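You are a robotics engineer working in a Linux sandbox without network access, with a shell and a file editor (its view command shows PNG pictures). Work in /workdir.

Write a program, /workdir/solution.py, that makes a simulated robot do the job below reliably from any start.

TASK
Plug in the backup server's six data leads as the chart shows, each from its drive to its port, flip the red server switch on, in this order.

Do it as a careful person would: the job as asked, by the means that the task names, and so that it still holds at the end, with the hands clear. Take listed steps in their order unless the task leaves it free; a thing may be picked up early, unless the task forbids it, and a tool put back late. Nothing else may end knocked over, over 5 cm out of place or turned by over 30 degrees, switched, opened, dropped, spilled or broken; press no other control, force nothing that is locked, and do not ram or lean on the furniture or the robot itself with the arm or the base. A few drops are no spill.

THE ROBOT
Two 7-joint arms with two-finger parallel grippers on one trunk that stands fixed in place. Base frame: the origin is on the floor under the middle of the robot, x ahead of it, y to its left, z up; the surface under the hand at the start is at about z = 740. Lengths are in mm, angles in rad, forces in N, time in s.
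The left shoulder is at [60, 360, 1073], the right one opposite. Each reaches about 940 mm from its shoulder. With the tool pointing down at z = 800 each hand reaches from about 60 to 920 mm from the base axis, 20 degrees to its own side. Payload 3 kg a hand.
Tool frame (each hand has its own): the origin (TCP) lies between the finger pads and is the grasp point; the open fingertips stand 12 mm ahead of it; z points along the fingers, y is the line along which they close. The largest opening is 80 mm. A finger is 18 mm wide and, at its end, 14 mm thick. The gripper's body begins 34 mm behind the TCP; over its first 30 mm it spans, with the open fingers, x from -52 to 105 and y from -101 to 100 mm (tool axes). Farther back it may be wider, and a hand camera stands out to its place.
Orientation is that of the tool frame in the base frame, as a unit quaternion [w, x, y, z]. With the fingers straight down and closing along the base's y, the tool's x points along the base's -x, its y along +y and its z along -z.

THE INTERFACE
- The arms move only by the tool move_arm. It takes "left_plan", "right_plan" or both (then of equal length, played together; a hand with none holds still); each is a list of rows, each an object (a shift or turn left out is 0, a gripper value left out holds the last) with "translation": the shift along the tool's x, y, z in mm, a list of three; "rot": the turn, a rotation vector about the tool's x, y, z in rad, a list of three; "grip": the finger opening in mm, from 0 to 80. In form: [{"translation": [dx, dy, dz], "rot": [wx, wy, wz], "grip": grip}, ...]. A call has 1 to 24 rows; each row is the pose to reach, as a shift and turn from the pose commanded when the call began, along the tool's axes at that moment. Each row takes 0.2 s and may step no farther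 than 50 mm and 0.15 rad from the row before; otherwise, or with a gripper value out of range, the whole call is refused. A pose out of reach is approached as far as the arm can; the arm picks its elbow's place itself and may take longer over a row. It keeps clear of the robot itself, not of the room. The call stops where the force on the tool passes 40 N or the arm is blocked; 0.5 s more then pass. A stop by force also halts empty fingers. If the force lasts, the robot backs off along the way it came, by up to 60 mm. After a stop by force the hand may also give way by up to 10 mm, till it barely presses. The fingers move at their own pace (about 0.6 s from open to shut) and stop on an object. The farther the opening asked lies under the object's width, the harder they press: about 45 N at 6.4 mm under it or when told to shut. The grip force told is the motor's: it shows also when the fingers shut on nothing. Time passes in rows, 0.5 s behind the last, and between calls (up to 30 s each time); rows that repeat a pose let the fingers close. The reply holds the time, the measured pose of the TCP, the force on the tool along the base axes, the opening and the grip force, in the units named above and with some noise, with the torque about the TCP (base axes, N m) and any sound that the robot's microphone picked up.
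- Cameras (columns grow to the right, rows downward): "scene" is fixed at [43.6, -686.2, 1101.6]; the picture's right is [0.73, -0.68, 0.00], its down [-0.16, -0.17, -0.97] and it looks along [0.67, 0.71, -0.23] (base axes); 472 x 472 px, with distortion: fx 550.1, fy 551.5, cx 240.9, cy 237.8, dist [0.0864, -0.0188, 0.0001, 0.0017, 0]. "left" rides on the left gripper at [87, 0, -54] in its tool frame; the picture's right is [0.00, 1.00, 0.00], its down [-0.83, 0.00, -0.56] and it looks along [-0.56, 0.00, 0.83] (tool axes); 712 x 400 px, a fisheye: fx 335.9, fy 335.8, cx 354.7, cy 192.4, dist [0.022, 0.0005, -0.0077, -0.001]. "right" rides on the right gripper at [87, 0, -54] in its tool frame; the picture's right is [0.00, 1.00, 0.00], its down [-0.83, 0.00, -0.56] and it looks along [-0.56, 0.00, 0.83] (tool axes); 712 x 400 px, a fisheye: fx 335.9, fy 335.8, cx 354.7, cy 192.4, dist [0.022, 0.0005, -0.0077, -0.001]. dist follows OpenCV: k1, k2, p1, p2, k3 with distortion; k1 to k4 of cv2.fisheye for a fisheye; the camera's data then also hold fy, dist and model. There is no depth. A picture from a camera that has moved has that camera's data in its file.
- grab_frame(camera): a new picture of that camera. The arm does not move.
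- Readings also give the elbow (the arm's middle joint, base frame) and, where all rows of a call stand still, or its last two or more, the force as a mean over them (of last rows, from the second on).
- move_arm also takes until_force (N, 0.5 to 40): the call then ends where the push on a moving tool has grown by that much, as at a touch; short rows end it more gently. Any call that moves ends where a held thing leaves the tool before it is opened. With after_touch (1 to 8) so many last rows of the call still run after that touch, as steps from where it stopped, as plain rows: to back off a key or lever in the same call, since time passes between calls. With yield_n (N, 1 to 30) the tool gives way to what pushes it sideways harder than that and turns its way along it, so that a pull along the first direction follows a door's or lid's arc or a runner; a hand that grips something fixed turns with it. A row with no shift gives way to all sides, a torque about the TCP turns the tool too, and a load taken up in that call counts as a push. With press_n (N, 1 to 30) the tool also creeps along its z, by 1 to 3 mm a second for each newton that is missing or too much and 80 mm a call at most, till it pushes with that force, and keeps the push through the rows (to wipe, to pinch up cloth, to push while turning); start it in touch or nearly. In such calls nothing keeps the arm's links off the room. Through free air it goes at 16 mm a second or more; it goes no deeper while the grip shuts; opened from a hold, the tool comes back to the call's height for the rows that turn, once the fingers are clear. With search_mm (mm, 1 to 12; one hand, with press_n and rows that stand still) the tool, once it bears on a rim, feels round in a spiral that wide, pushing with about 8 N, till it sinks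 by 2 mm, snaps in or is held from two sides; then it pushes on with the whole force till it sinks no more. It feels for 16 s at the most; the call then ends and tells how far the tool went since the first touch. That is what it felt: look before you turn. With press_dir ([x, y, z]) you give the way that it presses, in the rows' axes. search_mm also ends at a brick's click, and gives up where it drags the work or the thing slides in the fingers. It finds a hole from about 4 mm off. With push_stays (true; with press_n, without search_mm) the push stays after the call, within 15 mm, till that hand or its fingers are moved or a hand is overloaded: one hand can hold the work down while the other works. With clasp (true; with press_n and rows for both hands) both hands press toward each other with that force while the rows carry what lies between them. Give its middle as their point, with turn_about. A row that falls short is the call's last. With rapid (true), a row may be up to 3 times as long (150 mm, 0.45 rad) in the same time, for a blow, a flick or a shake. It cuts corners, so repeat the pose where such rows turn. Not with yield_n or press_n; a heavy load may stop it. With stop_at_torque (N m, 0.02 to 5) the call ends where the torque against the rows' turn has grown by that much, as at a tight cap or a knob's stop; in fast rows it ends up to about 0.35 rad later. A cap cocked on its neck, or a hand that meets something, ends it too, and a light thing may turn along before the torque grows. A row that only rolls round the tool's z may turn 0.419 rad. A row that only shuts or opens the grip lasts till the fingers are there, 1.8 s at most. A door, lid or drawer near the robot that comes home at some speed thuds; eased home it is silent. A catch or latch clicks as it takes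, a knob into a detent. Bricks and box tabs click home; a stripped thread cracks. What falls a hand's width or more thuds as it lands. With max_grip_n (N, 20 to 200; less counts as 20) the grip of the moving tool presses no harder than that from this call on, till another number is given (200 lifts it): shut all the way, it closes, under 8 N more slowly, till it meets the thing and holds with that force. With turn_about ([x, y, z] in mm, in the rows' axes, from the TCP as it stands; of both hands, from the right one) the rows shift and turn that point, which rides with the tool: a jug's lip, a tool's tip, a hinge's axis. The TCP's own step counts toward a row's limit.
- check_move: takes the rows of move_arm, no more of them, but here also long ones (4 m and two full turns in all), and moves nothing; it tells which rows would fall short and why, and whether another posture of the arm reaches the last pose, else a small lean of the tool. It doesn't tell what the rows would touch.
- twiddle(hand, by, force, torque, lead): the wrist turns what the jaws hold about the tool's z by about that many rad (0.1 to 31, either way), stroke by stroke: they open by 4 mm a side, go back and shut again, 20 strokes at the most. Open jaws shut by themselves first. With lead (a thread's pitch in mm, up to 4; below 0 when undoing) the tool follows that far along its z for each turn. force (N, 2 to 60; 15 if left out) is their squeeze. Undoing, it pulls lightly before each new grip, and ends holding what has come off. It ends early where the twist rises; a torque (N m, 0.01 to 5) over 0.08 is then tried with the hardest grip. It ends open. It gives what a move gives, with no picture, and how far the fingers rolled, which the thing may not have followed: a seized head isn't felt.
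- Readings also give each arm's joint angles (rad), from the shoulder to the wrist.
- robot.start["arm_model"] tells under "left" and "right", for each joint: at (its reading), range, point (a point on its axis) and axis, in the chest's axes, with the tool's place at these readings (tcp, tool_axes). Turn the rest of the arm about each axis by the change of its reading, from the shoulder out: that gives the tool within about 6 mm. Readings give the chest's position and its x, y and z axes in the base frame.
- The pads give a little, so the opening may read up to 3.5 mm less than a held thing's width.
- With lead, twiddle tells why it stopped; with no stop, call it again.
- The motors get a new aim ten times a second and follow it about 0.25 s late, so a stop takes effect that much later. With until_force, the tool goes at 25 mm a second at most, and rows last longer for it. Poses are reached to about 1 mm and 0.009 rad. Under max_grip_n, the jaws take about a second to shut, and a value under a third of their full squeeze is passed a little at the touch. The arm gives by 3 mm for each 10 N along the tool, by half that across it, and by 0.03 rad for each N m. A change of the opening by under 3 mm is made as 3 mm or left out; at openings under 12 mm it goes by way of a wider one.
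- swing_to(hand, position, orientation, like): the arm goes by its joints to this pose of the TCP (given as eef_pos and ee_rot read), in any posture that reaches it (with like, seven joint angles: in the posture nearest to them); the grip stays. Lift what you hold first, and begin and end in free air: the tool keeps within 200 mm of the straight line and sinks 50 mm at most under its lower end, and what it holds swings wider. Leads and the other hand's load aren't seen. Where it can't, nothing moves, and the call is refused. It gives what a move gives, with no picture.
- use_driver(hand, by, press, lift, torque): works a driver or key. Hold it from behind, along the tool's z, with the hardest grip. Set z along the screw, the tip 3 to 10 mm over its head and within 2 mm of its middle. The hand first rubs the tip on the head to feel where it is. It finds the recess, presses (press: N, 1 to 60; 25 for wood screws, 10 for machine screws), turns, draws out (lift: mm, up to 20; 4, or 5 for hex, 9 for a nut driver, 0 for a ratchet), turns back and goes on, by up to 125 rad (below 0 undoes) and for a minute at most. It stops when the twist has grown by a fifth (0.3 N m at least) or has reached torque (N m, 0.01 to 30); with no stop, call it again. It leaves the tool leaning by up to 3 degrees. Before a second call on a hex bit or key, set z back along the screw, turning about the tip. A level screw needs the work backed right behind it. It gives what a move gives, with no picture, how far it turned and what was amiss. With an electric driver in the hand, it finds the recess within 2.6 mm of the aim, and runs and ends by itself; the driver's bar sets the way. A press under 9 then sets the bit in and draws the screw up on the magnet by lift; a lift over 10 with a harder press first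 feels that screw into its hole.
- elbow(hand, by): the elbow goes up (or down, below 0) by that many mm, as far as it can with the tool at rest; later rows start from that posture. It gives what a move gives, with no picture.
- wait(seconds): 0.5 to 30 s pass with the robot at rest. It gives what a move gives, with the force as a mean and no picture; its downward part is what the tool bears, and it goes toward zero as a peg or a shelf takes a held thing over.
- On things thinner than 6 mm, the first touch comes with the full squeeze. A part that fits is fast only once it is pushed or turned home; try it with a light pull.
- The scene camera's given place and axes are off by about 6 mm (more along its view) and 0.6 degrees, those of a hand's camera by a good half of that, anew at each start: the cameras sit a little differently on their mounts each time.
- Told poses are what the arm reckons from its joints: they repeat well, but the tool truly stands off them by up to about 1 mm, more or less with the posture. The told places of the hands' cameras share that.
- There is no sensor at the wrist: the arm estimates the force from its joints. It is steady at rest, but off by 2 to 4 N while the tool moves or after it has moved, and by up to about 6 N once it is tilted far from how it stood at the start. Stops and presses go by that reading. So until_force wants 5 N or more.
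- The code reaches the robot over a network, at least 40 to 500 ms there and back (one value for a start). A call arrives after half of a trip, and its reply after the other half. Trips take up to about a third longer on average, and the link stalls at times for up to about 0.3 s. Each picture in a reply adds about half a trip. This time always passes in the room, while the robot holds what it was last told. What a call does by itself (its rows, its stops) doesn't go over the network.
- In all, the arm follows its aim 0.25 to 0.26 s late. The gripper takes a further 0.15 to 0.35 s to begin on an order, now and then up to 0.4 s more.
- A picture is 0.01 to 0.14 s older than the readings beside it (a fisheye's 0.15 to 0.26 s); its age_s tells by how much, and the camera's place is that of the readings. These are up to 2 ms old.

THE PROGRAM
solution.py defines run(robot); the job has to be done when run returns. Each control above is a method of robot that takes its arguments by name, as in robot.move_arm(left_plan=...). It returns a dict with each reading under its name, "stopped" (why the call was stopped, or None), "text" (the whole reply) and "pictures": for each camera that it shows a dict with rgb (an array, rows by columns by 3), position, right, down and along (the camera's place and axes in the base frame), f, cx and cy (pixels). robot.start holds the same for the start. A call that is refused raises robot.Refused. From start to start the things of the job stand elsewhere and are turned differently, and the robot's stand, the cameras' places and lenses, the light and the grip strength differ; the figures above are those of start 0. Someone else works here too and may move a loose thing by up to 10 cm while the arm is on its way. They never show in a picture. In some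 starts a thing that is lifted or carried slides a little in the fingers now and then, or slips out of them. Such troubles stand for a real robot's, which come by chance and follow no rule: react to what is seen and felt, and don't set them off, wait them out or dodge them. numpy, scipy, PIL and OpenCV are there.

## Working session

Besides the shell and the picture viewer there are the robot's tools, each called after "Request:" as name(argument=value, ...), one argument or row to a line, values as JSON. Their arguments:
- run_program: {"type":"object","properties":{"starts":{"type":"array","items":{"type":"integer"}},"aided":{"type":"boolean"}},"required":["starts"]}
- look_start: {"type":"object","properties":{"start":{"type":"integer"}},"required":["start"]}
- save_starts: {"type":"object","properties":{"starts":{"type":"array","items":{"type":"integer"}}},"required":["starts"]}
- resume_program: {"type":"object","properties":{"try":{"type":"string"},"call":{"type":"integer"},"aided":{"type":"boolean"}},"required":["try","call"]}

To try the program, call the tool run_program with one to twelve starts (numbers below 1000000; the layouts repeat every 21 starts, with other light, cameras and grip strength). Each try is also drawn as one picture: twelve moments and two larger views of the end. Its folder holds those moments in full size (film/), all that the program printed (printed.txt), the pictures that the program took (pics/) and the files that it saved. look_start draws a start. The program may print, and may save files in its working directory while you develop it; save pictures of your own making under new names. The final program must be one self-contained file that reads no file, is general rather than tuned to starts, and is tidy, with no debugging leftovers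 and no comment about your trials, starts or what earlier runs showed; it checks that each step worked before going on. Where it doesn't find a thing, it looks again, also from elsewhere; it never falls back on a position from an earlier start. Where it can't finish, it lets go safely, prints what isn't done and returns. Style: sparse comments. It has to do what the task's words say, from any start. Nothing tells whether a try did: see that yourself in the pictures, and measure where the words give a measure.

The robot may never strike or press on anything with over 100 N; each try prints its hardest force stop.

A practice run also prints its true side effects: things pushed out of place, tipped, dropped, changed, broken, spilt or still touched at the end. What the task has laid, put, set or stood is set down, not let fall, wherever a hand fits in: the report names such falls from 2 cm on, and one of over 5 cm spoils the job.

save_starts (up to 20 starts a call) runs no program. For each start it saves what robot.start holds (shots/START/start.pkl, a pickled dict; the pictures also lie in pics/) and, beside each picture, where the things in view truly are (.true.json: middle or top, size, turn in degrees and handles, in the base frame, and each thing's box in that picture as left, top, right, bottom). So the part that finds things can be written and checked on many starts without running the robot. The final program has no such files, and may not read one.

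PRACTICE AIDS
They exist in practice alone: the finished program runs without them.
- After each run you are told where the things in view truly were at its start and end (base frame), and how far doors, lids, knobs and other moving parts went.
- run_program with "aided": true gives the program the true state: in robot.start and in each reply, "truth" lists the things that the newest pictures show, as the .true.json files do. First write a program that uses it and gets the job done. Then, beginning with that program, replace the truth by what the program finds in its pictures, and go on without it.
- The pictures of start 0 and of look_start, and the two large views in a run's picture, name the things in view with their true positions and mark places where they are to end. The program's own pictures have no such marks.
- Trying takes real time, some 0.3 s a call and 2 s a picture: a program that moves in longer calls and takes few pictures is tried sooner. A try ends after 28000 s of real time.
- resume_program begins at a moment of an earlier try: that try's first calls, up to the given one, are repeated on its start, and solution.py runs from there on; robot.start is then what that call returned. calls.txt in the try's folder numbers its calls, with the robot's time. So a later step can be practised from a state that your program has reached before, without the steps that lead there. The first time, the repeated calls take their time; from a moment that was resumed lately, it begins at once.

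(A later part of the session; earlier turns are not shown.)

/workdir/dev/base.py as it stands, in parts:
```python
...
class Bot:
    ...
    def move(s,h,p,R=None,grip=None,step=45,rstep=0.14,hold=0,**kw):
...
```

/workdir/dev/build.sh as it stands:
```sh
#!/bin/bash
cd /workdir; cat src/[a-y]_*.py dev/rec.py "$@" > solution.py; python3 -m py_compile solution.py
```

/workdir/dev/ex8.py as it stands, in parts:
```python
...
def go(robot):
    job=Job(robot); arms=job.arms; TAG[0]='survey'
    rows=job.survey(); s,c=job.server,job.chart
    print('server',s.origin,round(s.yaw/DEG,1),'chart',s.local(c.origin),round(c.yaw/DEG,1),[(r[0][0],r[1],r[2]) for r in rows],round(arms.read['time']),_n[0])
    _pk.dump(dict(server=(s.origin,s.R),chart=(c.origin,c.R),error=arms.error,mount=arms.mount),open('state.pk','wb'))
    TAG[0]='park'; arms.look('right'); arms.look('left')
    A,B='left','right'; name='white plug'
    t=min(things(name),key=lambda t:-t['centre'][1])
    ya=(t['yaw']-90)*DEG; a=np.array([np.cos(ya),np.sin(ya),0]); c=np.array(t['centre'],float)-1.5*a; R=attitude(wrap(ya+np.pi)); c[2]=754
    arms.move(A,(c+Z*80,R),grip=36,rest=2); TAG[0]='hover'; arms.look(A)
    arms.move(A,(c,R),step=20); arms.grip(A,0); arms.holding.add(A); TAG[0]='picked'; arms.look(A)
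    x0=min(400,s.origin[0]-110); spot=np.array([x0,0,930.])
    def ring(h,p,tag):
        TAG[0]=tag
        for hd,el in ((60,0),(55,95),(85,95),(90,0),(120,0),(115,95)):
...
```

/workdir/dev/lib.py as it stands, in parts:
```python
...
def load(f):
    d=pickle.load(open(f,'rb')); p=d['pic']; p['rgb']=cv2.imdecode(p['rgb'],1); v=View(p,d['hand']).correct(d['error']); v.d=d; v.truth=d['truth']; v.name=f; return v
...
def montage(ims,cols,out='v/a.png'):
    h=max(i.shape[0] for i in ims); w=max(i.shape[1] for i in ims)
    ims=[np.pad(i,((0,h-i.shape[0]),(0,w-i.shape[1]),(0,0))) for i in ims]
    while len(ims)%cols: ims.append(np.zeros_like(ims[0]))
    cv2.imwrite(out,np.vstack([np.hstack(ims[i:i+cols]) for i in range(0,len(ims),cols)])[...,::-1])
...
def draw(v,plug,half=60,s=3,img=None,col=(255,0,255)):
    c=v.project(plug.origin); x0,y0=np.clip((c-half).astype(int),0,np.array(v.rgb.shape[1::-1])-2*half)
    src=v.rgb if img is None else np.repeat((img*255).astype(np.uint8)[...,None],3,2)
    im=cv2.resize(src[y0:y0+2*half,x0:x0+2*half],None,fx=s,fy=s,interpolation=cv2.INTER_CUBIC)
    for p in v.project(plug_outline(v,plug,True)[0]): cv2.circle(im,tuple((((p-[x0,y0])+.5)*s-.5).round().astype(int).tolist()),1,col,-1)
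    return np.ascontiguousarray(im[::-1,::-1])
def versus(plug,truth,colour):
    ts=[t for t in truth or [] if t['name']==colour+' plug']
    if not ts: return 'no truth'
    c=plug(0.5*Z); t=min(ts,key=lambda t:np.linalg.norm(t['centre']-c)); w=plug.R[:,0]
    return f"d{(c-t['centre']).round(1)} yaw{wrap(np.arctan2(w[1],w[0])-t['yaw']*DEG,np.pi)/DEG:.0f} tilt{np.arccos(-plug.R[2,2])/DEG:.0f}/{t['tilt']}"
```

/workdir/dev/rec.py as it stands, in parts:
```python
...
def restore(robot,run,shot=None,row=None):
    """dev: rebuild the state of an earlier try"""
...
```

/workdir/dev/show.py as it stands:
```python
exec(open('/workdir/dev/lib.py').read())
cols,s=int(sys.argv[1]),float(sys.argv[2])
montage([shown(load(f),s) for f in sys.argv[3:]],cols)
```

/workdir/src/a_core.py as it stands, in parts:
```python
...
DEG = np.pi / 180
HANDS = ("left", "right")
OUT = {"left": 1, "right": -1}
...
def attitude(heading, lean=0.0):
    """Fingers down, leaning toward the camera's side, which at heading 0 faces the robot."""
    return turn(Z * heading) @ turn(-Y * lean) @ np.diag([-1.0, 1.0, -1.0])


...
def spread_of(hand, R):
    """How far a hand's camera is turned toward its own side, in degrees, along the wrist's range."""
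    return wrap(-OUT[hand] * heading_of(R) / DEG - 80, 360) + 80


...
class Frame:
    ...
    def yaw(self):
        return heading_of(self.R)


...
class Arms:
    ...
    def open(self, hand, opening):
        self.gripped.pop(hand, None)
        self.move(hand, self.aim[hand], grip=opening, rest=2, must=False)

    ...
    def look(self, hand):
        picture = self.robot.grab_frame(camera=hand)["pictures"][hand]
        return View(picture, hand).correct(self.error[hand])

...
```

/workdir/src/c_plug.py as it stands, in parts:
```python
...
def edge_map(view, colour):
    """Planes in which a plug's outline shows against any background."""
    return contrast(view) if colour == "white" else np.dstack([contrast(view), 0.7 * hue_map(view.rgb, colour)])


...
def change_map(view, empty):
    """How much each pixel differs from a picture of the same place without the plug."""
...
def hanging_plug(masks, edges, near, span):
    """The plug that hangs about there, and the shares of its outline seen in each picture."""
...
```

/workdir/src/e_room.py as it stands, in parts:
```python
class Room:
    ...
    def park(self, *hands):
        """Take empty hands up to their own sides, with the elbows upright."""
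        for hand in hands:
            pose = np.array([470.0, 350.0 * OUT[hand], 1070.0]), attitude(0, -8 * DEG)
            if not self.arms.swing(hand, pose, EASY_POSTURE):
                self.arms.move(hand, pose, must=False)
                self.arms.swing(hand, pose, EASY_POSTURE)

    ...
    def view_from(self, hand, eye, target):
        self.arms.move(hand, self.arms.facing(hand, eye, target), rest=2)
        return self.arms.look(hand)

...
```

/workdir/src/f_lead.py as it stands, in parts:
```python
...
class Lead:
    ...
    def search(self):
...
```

```bash
cd /workdir && grep -E " y(pick|search|withdraw|hoist) " runs/024_start8/log.txt | cut -c1-260; grep -E " r(pick|search|withdraw|hoist) " runs/024_start17/log.txt | cut -c1-330; python3 dev/show.py 2 1 runs/024_start8/04{2,3,6,7}* runs/024_start17/07{3,6}*
```

```text
 221.0 ypick swin l p[ 470  350 1070] hd-0 ln8 w30.2 F[2 1 1] el[  35  360 1399] q[ 0.  -0.3  0.   2.4  0.   1.2  0. ] 
 222.0 ypick swin r p[ 470 -350 1070] hd-0 ln8 w26.0 F[ 0  0 -1] el[  36 -360 1399] q[ 0.  -0.3  0.   2.4  0.   1.2  0. ] 
 228.6 ypick move r p[ 573 -285 1034] hd117 ln4 w26.0 F[-1  1  1] el[ 124 -351 1393] q[ 0.2 -0.1 -0.1  2.2 -0.1  0.9 -1.8] 
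 232.2 ypick move r p[ 667 -225 1001] hd-134 ln0 w26.0 F[2 0 1] el[ 232 -353 1351] q[-0.1  0.3  0.4  1.9 -0.1  1.  -3.6] 
 234.2 ypick move r p[ 668 -225  835] hd-134 ln0 w26.0 F[2 0 1] el[ 301 -357 1293] q[-0.1  0.6  0.3  1.9 -0.3  0.7 -3.5] 
 240.0 ywithdraw move l p[ 476  350 1110] hd-0 ln8 w30.2 F[2 0 2] el[  30  360 1398] q[ 0.  -0.3  0.   2.3  0.   1.3  0. ] 
 241.1 ywithdraw swin l p[ 470  350 1070] hd-0 ln8 w30.2 F[1 0 3] el[  35  360 1399] q[ 0.  -0.3  0.   2.4  0.   1.2  0. ] 
 243.1 ywithdraw move r p[ 668 -225 1040] hd-133 ln0 w26.0 F[ 2 -1  0] el[ 221 -354 1357] q[-0.2  0.3  0.4  1.8 -0.1  1.1 -3.6] 
 249.1 ywithdraw swin r p[ 470 -350 1071] hd-0 ln8 w26.0 F[ 2 -1  1] el[  35 -359 1399] q[ 0.  -0.3  0.   2.4  0.   1.2  0. ] 
 250.1 ypick swin l p[ 470  350 1070] hd-0 ln8 w30.2 F[ 3 -1  1] el[  35  360 1399] q[ 0.  -0.3  0.   2.4  0.   1.2  0. ] 
 251.0 ypick swin r p[ 470 -350 1070] hd0 ln8 w26.0 F[ 2 -1  0] el[  35 -359 1399] q[ 0.  -0.3  0.   2.4  0.   1.2  0. ] 
 255.6 ypick move r p[ 654 -232 1000] hd28 ln0 w26.0 F[2 0 2] el[ 216 -334 1359] q[ 0.1  0.3  0.1  1.9 -0.   1.  -0.3] 
 257.6 ypick move r p[ 653 -232  835] hd28 ln0 w26.0 F[ 0 -1  0] el[ 286 -324 1306] q[ 0.1  0.5  0.1  2.  -0.1  0.6 -0.2] 
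 260.7 ypick move r p[ 680 -269  835] hd29 ln0 w26.0 F[2 1 1] el[ 298 -337 1296] q[ 0.1  0.6  0.1  1.9 -0.1  0.7 -0.3] 
 263.4 ypick move r p[ 680 -269  777] hd28 ln0 w26.0 F[2 0 1] el[ 323 -334 1265] q[ 0.1  0.7  0.1  1.9 -0.1  0.6 -0.3] 
 265.3 ypick move r p[ 680 -269  755] hd28 ln0 w26.0 F[2 1 1] el[ 332 -333 1251] q[ 0.1  0.7  0.1  1.9 -0.1  0.5 -0.3] 
 266.9 ypick move r p[ 680 -269  755] hd28 ln0 w16.0 F[2 1 1] el[ 332 -333 1251] q[ 0.1  0.7  0.1  1.9 -0.1  0.5 -0.3] 
 270.1 yhoist move r p[ 442 -275  991] hd51 ln0 w16.0 F[ 2  3 -1] el[  21 -348 1397] q[ 0.1 -0.4  0.2  2.7  0.1  0.8 -0.7] 
 273.2 yhoist move r p[ 377 -270 1285] hd90 ln0 w16.0 F[1 0 0] el[ -68 -395 1371] q[ 0.3 -0.7  0.   2.1  0.   1.7 -1.3] 
 276.2 yhoist move r p[ 378  -67 1285] hd90 ln0 w16.0 F[ 2  1 -1] el[   7 -354 1395] q[ 0.4 -0.4  0.3  1.9  0.1  1.6 -0.9] 
 370.9 ywithdraw move r p[ 479  -68 1034] hd146 ln43 w50.1 F[ 2 -1 -2] el[ 225 -405 1351] q[-0.7  0.4  1.2  2.   0.3  1.3 -2.1] 
 374.8 ywithdraw swin r p[ 470 -350 1070] hd0 ln8 w50.1 F[2 1 0] el[  35 -359 1399] q[ 0.  -0.3  0.   2.4  0.   1.2  0. ] 
 341.6 rpick swin l p[ 470  350 1070] hd-0 ln8 w30.2 F[-1  0  0] el[  34  363 1399] q[ 0.  -0.3 -0.   2.4 -0.   1.2  0. ] 
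 342.4 rpick swin r p[ 470 -350 1070] hd-0 ln8 w25.9 F[0 2 1] el[  35 -359 1399] q[ 0.  -0.3  0.   2.4  0.   1.2  0. ] 
 345.9 rpick move l p[ 548  167 1000] hd-33 ln0 w25.2 F[-2 -1 -1] el[ 144  328 1387] q[ 0.2  0.   0.1  2.2 -0.   0.9 -0.2] 
 347.7 rpick move l p[549 167 835] hd-32 ln0 w25.2 F[ 0 -1 -3] el[ 237  305 1342] q[ 0.2  0.3  0.1  2.3 -0.1  0.5 -0.1] 
 349.7 rpick move l p[548 168 777] hd-33 ln0 w25.2 F[ 0 -1  0] el[ 272  294 1312] q[ 0.3  0.5  0.1  2.3 -0.1  0.4 -0.1] 
 351.5 rpick move l p[549 169 757] hd-33 ln0 w25.0 F[-3 -2  2] el[ 284  290 1300] q[ 0.3  0.5  0.1  2.3 -0.1  0.3 -0.1] stopped in row 2 (left hand): the force on the tool changed by as much as was asked; the commanded pose now lies on the row's line, as far along as the tool got
 352.7 rpick move l p[549 169 757] hd-33 ln0 w25.2 F[-2 -2  2] el[ 284  290 1300] q[ 0.3  0.5  0.1  2.3 -0.1  0.3 -0.1] 
 354.7 rwithdraw move l p[ 549  169 1040] hd-33 ln0 w25.2 F[-2  0 -2] el[ 126  332 1392] q[ 0.2 -0.   0.2  2.2  0.   1.  -0.2] 
 356.0 rwithdraw swin l p[ 470  351 1070] hd0 ln8 w25.2 F[-1 -1  0] el[  33  361 1399] q[ 0.  -0.3 -0.   2.4  0.   1.2  0. ] 
 357.0 rwithdraw move r p[ 476 -350 1110] hd-0 ln8 w25.9 F[-1  1  0] el[  31 -359 1398] q[ 0.  -0.3  0.   2.3  0.   1.3  0. ] 
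 358.0 rwithdraw swin r p[ 470 -350 1070] hd-0 ln8 w25.9 F[1 1 0] el[  35 -359 1399] q[ 0.  -0.3  0.   2.4  0.   1.2  0. ] 
 358.8 rpick swin l p[ 470  350 1070] hd0 ln8 w25.2 F[ 0 -1 -1] el[  35  361 1399] q[ 0.  -0.3 -0.   2.4  0.   1.2  0. ] 
 359.6 rpick swin r p[ 470 -350 1070] hd-0 ln8 w25.9 F[1 1 0] el[  35 -359 1399] q[ 0.  -0.3  0.   2.4  0.   1.2  0. ] 
 364.0 rpick move l p[ 575  208 1000] hd-33 ln0 w25.2 F[-1 -2  0] el[ 155  334 1384] q[ 0.2  0.1  0.1  2.2 -0.   0.9 -0.3] 
 366.6 rpick move l p[575 207 836] hd-33 ln0 w25.2 F[-2  0  0] el[ 246  317 1338] q[ 0.2  0.4  0.1  2.3 -0.1  0.5 -0.2] 
 368.6 rpick move l p[574 208 777] hd-34 ln0 w25.2 F[ 0 -1  0] el[ 281  310 1308] q[ 0.2  0.5  0.1  2.2 -0.1  0.4 -0.2] 
 370.3 rpick move l p[574 209 756] hd-34 ln0 w25.2 F[-3  0  5] el[ 293  307 1295] q[ 0.2  0.6  0.1  2.2 -0.1  0.4 -0.2] 
 371.9 rpick move l p[574 208 756] hd-34 ln0 w16.0 F[-4 -1  6] el[ 294  308 1295] q[ 0.2  0.6  0.1  2.2 -0.1  0.4 -0.2] 
 374.7 rhoist move l p[ 426  214 1003] hd-56 ln0 w16.0 F[-1  0 -2] el[  16  354 1397] q[ 0.2 -0.4  0.2  2.7  0.1  0.9 -0.7] 
 377.5 rhoist move l p[ 399  209 1286] hd-90 ln0 w16.0 F[-2 -2  1] el[ -30  389 1386] q[ 0.4 -0.5  0.   2.1  0.   1.6 -1.2] 
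 379.7 rhoist move l p[ 400   66 1285] hd-90 ln0 w16.0 F[ 1 -1 -1] el[  28  353 1398] q[ 0.4 -0.3  0.2  1.9  0.1  1.6 -0.9] 
```

View /workdir/v/a.png

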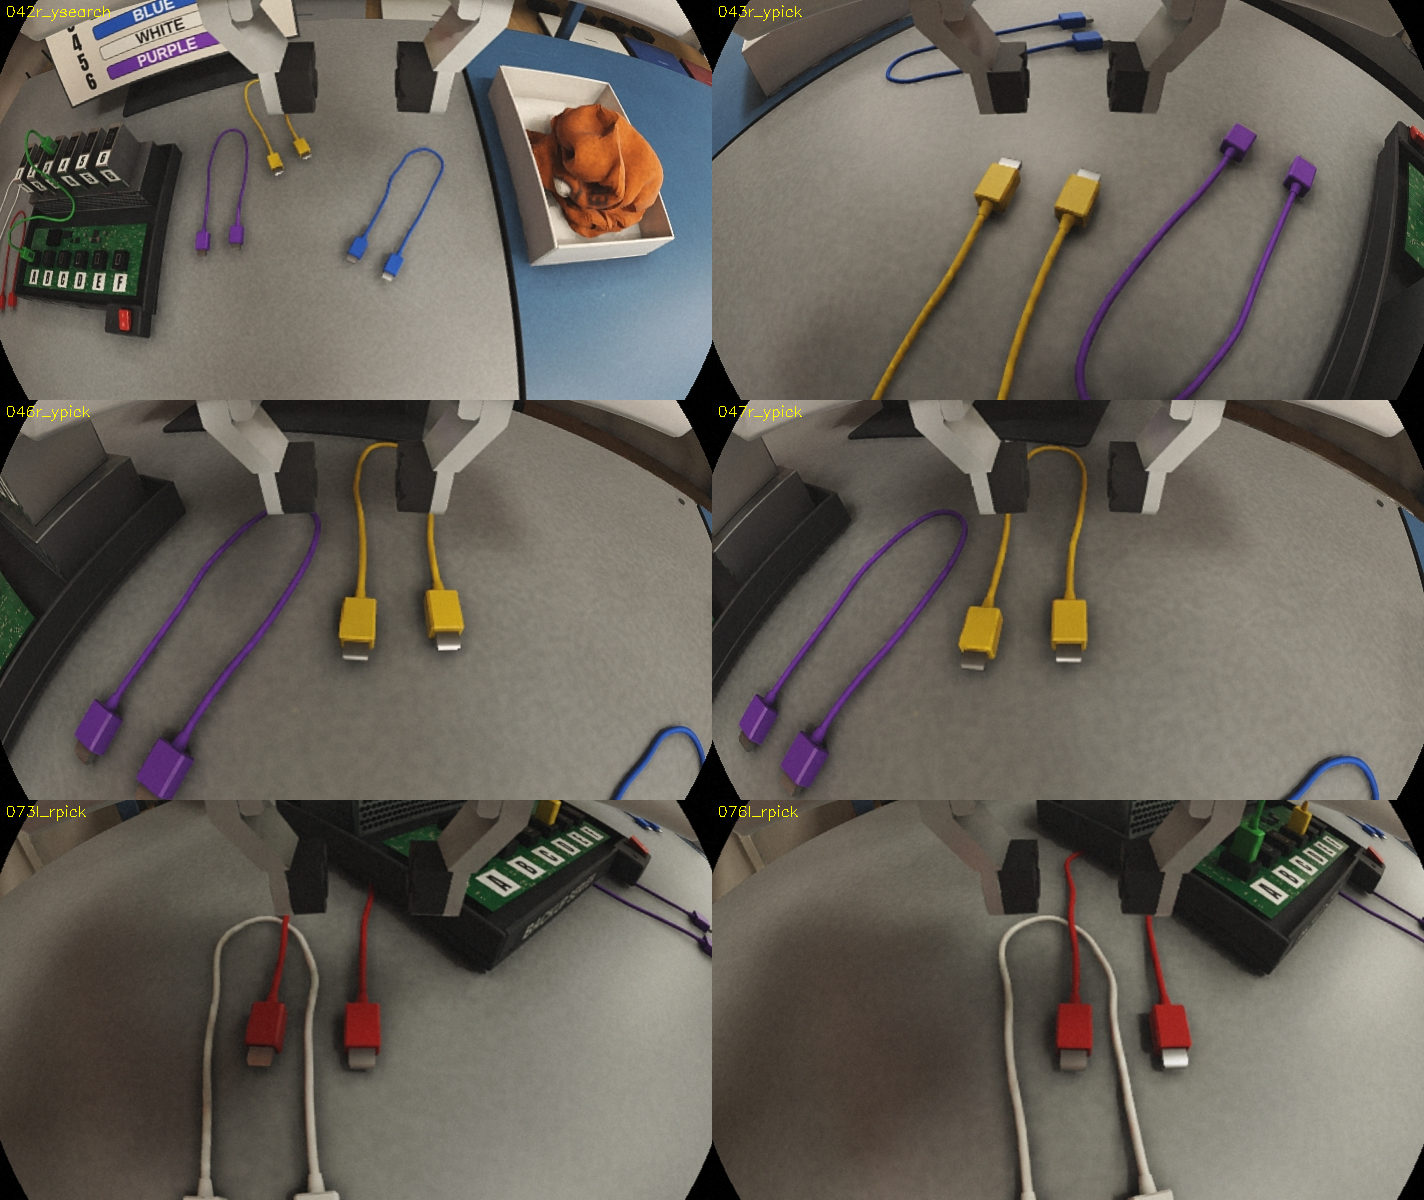

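```bash
cd /workdir && cat dev/t5.py; ls runs/024_start0 | grep _w | tr '\n' ' '; echo; ls runs/024_start17 | grep _w | tr '\n' ' '; echo;  ls runs/024_start8 | grep _w | tr '\n' ' '
```

```text
exec(open('/workdir/dev/lib.py').read())
ims=[]
for run,first in (('023_start17',16),('023_start17',19),('023_start17',26),('023_start17',29),('021_start17',16),('021_start17',19),('021_start17',24),('021_start17',27)):
    V=[load(glob.glob(f'runs/{run}/{n:03d}*')[0]) for n in range(first,first+3)]; col=V[0].d['colour']
    S=[(v,hue_map(v.rgb,col)) for v in V]; E=[(v,edge_map(v,col)) for v in V]; t=time.time()
    p,sh=hanging_plug(S,E,V[0].d['spot'],(60,60,39)); print(versus(p,V[0].truth,col),sh,round(time.time()-t,1))
    ims+=[draw(v,p,38) for v,m in S]
montage(ims,6)
155l_wsearch.pk 156r_wsearch.pk 157r_wpick.pk 158l_wsearch.pk 159r_wsearch.pk 160l_wpick.pk 161r_whanging.pk 162r_whanging.pk 163r_whanging.pk 164r_whanging.pk 165r_whanging.pk 166r_whanging.pk 167r_whanging.pk 168r_whanging.pk 169r_whanging.pk 170r_wcatch.pk 171r_wbetween_fingers.pk 172r_winspect.pk 173l_whanging.pk 174l_whanging.pk 175l_whanging.pk 176l_whanging.pk 177l_whanging.pk 178l_whanging.pk 179l_whanging.pk 180l_whanging.pk 181l_whanging.pk 182l_whanging.pk 183l_whanging.pk 184l_whanging.pk 185l_whanging.pk 186l_whanging.pk 187l_whanging.pk 188l_wcatch.pk 189l_wbetween_fingers.pk 190l_winspect.pk 191l_whanging.pk 192l_whanging.pk 193l_whanging.pk 194l_wcatch.pk 195l_wbetween_fingers.pk 196l_wbetween_fingers.pk 197l_winspect.pk 198r_winspect.pk 199r_wleave.pk 200l_winspect.pk 201l_wleave.pk 
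130l_wsearch.pk 131r_wsearch.pk 132l_wpick.pk 133l_wsearch.pk 134r_wsearch.pk 135l_wpick.pk 136l_wsearch.pk 137r_wsearch.pk 138l_wpick.pk 139r_whanging.pk 140r_whanging.pk 141r_whanging.pk 142r_whanging.pk 143r_whanging.pk 144r_whanging.pk 145r_wcatch.pk 146r_wbetween_fingers.pk 147r_winspect.pk 148l_whanging.pk 149l_whanging.pk 150l_whanging.pk 151l_whanging.pk 152l_whanging.pk 153l_whanging.pk 154l_whanging.pk 155l_whanging.pk 156l_whanging.pk 157l_wcatch.pk 158l_wbetween_fingers.pk 159l_wbetween_fingers.pk 160l_winspect.pk 161r_winspect.pk 162r_wleave.pk 163l_winspect.pk 164l_wleave.pk 
154l_wsearch.pk 155r_wsearch.pk 156l_wpick.pk 157r_whanging.pk 158r_whanging.pk 159r_whanging.pk 160r_whanging.pk 161r_whanging.pk 162r_whanging.pk 163r_wcatch.pk 164r_wbetween_fingers.pk 165r_wbetween_fingers.pk 166r_winspect.pk 167l_whanging.pk 168l_whanging.pk 169l_whanging.pk 170l_whanging.pk 171l_whanging.pk 172l_whanging.pk 173l_wcatch.pk 174l_wbetween_fingers.pk 175l_winspect.pk 176r_winspect.pk 177r_winspect.pk 178r_winspect.pk 179r_winspect.pk 180r_wleave.pk 181l_winspect.pk 182l_wleave.pk 
```

```bash
cd /workdir && cat > dev/t12.py <<'E'
exec(open('/workdir/dev/lib.py').read())
def groups(run):
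    fs=sorted(glob.glob(run+'/*whanging.pk')); out=[]; bg={}
    V=[load(f) for f in fs]
    i=0
    while i+3<=len(V):
        g=sorted(V[i:i+3],key=lambda v:spread_of(v.hand,v.d['poses'][v.hand][1])); i+=3; h=g[0].hand
        ts=[t for t in g[0].truth if t['name']=='white plug']; near=min(np.linalg.norm(t['centre']-g[0].d['spot']) for t in ts)
        if near>120: bg[h]=g
        elif h in bg: out.append((g,bg[h]))
    return out
ims=[]; show=sys.argv[1].split(',')
for run in sys.argv[2:]:
    for g,b in groups(run):
        t=time.time(); S=[(v,change_map(v,e)) for v,e in zip(g,b)]; E=[(v,edge_map(v,'white')) for v in g]
        p,sh=hanging_plug(S,E,g[0].d['spot'],(60,60,39)); n=max(v.name.split('/')[-1][:3] for v in g); print(run[5:],n,versus(p,g[0].truth,'white'),sh,round(time.time()-t,1))
        if n in show: ims+=[draw(v,p,38) for v,m in S]+[draw(v,p,38,img=m) for v,m in S]
if ims: montage(ims,6)
E
python3 dev/t12.py 169,181,184,156,172 runs/024*
```

```text
024_start0 166 d[  2.1 -14.6  -0.3] yaw-1 tilt3/6 [0.49 0.93 0.92] 0.8
024_start0 169 d[-1.2  5.  -2.8] yaw-3 tilt4/3 [0.79 0.81 0.75] 0.7
024_start0 178 d[ 2.6 12.1 -0.8] yaw-4 tilt15/17 [0.53 0.78 0.71] 0.7
024_start0 181 d[-0.5 -8.5 -4.5] yaw12 tilt16/14 [0.91 0.56 0.57] 0.7
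024_start0 184 d[-0.6 -6.5 -2.6] yaw14 tilt44/14 [0.83 0.54 0.6 ] 0.7
024_start0 187 d[ 0.5 -0.7 -0.9] yaw2 tilt14/14 [0.95 0.78 0.87] 0.7
024_start0 193 d[ 0.3 -1.1 -1.3] yaw3 tilt15/14 [0.89 0.86 0.83] 0.7
024_start17 144 d[  1.6 -12.9   0.1] yaw1 tilt3/5 [0.52 0.9  0.78] 0.7
024_start17 153 d[ 3.9 15.1  0.6] yaw8 tilt16/17 [0.54 0.79 0.77] 0.7
024_start17 156 d[-0.7 -6.7 -3.1] yaw-2 tilt15/14 [0.95 0.71 0.55] 0.7
024_start8 162 d[ 2.6 -9.7  0.4] yaw1 tilt3/5 [0.57 0.77 0.82] 0.7
024_start8 172 d[ 3.2 10.5  2.3] yaw18 tilt19/19 [0.83 0.56 0.68] 0.7
```

View /workdir/v/a.png

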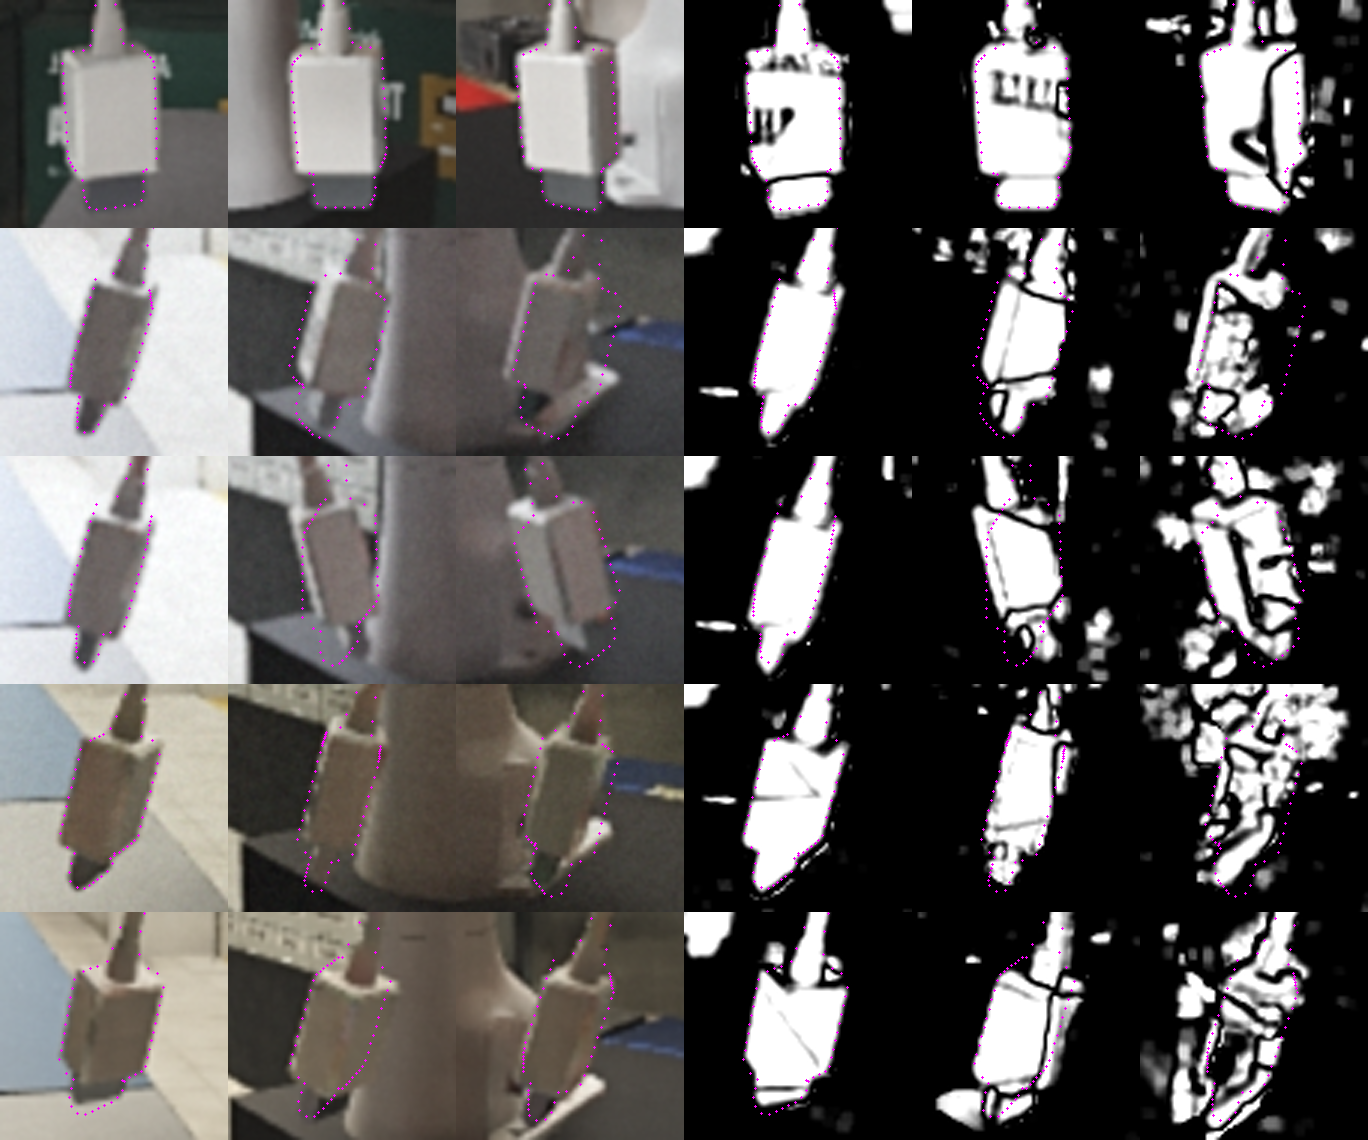

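```bash
cd /workdir && grep -h "# shares" runs/024*/log.txt | python3 -c "
import sys,re,numpy as np
R=[]
for l in sys.stdin:
    m=re.search(r'shares \[(.*?)\] d\[(.*?)\] yaw(\S+) tilt(\d+)/(\d+)',l)
    if m:
        s=np.array(eval(m[1])); d=np.linalg.norm([float(x) for x in m[2].split()]); R.append((s.min(),s.mean(),d,abs(int(m[3]))))
R=np.array(sorted(R)); np.set_printoptions(precision=2,suppress=True)
print(R[R[:,0]<0.8]); print(len(R), R[R[:,0]>=.8].max(0))"
```

```text
[[  0.35   0.53  14.62  32.  ]
 [  0.41   0.59   5.22  69.  ]
 [  0.43   0.67  14.92  53.  ]
 [  0.44   0.56  17.29  90.  ]
 [  0.45   0.73   1.76   0.  ]
 [  0.49   0.72   1.62   2.  ]
 [  0.5    0.68   4.52   5.  ]
 [  0.5    0.71   2.41   0.  ]
 [  0.51   0.66   2.62   4.  ]
 [  0.53   0.67  12.9   44.  ]
 [  0.53   0.68   0.66  29.  ]
 [  0.53   0.68   9.48   5.  ]
 [  0.55   0.72   6.38   1.  ]
 [  0.57   0.69   3.74  19.  ]
 [  0.59   0.75   2.37   2.  ]
 [  0.6    0.62   5.6   75.  ]
 [  0.6    0.63   6.24  12.  ]
 [  0.61   0.78   0.88   8.  ]
 [  0.66   0.78   1.62   6.  ]
 [  0.68   0.74   7.46   1.  ]
 [  0.7    0.79   1.86   4.  ]
 [  0.7    0.8    0.98   2.  ]
 [  0.7    0.82   1.52   9.  ]
 [  0.7    0.83   1.61   7.  ]
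 [  0.71   0.79   3.35   1.  ]
 [  0.73   0.79   1.27   1.  ]
 [  0.75   0.81 318.14  23.  ]
 [  0.75   0.83   2.05   4.  ]
 [  0.75   0.87   2.1    1.  ]
 [  0.76   0.83   1.24   7.  ]
 [  0.77   0.82   1.5    2.  ]
 [  0.77   0.85   1.22   2.  ]
 [  0.77   0.85   1.16   4.  ]
 [  0.78   0.81   1.56   3.  ]
 [  0.78   0.85   1.7    4.  ]
 [  0.78   0.87   1.64   5.  ]
 [  0.79   0.85   1.49   2.  ]
 [  0.79   0.86   1.32   6.  ]
 [  0.79   0.88   1.86   1.  ]
 [  0.79   0.88   1.75   4.  ]]
90 [0.94 0.95 6.02 6.  ]
```

```bash
cd /workdir && tail -3 runs/024_start0/calls.txt; tail -2 runs/024_start17/calls.txt; cat > dev/ex12.py <<'E'
def run(robot):
    room,_=restore(robot,RUN[round(robot.start['time'])>1000 and 1 or 0]); arms=room.arms; server=room.server
    for hand in HANDS:
        o=OUT[hand]; TAG[0]='ver'
        for eye,target in (((-150,70*o,930),(40,40*o,810)),((-40,190*o,1000),(80,40*o,830)),((-30,40*o,1060),(110,30*o,850))):
            room.view_from(hand,*server(eye,target))
        room.park(hand)
    hand='right'; TAG[0]='sw'
    room.view_from(hand,*server((-170,-120,890),(-80,-115,780)))
    R=attitude(server.yaw,15*DEG); p=server(-73,-124.8,783.4)-12*R[:,2]-9*R[:,0]
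    arms.move(hand,(p+60*Z,R),grip=0,rest=3); arms.look(hand)
    arms.move(hand,(p+5*Z,R),step=15,rest=2); arms.look(hand)
    for k in range(5):
        ok=arms.move(hand,(p+(3-2*k)*Z,R),rest=2,until_force=25,must=False)
        if not ok: break
    arms.look(hand)
    arms.move(hand,(p+60*Z,R),rest=2); arms.look(hand)
    room.view_from(hand,*server((-170,-120,890),(-80,-115,780)))
    room.park(hand)
RUN=['024_start0','024_start0']
E
dev/build.sh dev/ex12.py
```

```text
749 1119.8 s grab_frame
750 1122.6 s move_arm
751 1125.7 s swing_to
641 940.2 s move_arm
642 942.8 s swing_to
```

Request:
resume_program(
  try="024_start0",
  call=751,
  aided=true,
)

```text
start 0: the program ran to its end; ended at 1165 s after 31 calls; force stops 8, the hardest at 51 N; side effects: none; picture: runs/025_start0/film.png
truly, at the start (base frame, mm): red data lead middle [552.0, 209.0, 743.0]; red plug middle [449.0, 239.0, 746.0], turned -98.0 degrees; red plug middle [442.0, 192.0, 746.0], turned -98.0 degrees; yellow data lead middle [603.0, -272.0, 743.0]; yellow plug middle [510.0, -216.0, 746.0], turned -112.0 degrees; yellow plug middle [493.0, -261.0, 746.0], turned -112.0 degrees; green data lead middle [682.0, 455.0, 744.0]; green plug middle [603.0, 533.0, 746.0], turned -125.0 degrees; green plug middle [587.0, 499.0, 746.0], turned -128.0 degrees; blue data lead middle [778.0, -306.0, 743.0]; blue plug middle [669.0, -317.0, 746.0], turned -71.0 degrees; blue plug middle [684.0, -363.0, 746.0], turned -71.0 degrees; white data lead middle [703.0, 378.0, 744.0]; white plug middle [597.0, 381.0, 746.0], turned -78.0 degrees; white plug middle [597.0, 341.0, 746.0], turned -84.0 degrees; purple data lead middle [582.0, -53.0, 743.0]
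truly, at the end (base frame, mm): red data lead middle [544.0, 207.0, 743.0]; red plug middle [445.0, 232.0, 746.0], turned -106.0 degrees; red plug middle [434.0, 216.0, 746.0], turned -107.0 degrees; yellow data lead middle [758.0, -19.0, 849.0]; yellow plug middle [775.0, 64.0, 823.0], turned 179.0 degrees; yellow plug middle [662.0, 9.0, 790.0], turned -125.0 degrees; green data lead middle [455.0, 375.0, 744.0]; green plug middle [504.0, 513.0, 746.0], turned 16.0 degrees; green plug middle [485.0, 235.0, 752.0], turned 158.0 degrees; blue data lead middle [679.0, -30.0, 793.0]; blue plug middle [707.0, 60.0, 768.0], turned -168.0 degrees; blue plug middle [629.0, 29.0, 782.0], turned -68.0 degrees; white data lead middle [718.0, 2.0, 822.0]; white plug middle [775.0, -34.0, 871.0], turned 0.0 degrees; white plug middle [615.0, 73.0, 782.0], turned -43.0 degrees; purple data lead middle [715.0, -1.0, 901.0]
```

```bash
cd /workdir && grep " sw " runs/025_start0/log.txt | sed -E 's/ el\[[^]]*\] q\[[^]]*\]//' | cut -c1-250; python3 dev/show.py 2 1 runs/025_start0/*_sw.pk; python3 - <<'E'
import pickle,glob
for f in sorted(glob.glob('/workdir/runs/025_start0/*_sw.pk')):
    d=pickle.load(open(f,'rb')); print([ {k:v for k,v in t.items() if k!='box'} for t in d['truth'] if 'plug' not in t['name'] and 'lead' not in t['name']])
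E
```

```text
1150.7 sw move r p[558 -81 845] hd2 ln5 w30.4 F[-1 -2  1] stops so far: 8, the hardest at 51 N
1152.4 sw move r p[570 -91 858] hd-1 ln15 w0.0 F[ 0 -1  0] stops so far: 8, the hardest at 51 N
1154.2 sw move r p[569 -90 802] hd-1 ln15 w0.0 F[0 0 0] stops so far: 8, the hardest at 51 N
1155.5 sw move r p[569 -90 800] hd-1 ln15 w0.0 F[-1  1  1] stops so far: 8, the hardest at 51 N
1156.7 sw move r p[569 -90 798] hd-1 ln15 w0.0 F[0 1 2] stops so far: 8, the hardest at 51 N
1157.8 sw move r p[569 -90 798] hd-1 ln15 w0.0 F[-1  0  5] stops so far: 8, the hardest at 51 N
1159.0 sw move r p[571 -90 798] hd-1 ln15 w0.0 F[2 0 6] stops so far: 8, the hardest at 51 N
1160.2 sw move r p[572 -90 796] hd-1 ln15 w0.0 F[3 0 6] heard: click | stops so far: 8, the hardest at 51 N
1161.6 sw move r p[569 -91 857] hd-1 ln15 w0.0 F[ 0  0 -1] stops so far: 8, the hardest at 51 N
1163.1 sw move r p[558 -81 845] hd3 ln5 w0.0 F[ 0 -1  0] stops so far: 8, the hardest at 51 N
1165.3 sw swin r p[ 470 -350 1070] hd0 ln8 w0.0 F[ 0 -1  1] stops so far: 8, the hardest at 51 N
[]
[]
[]
[]
[]
[]
```

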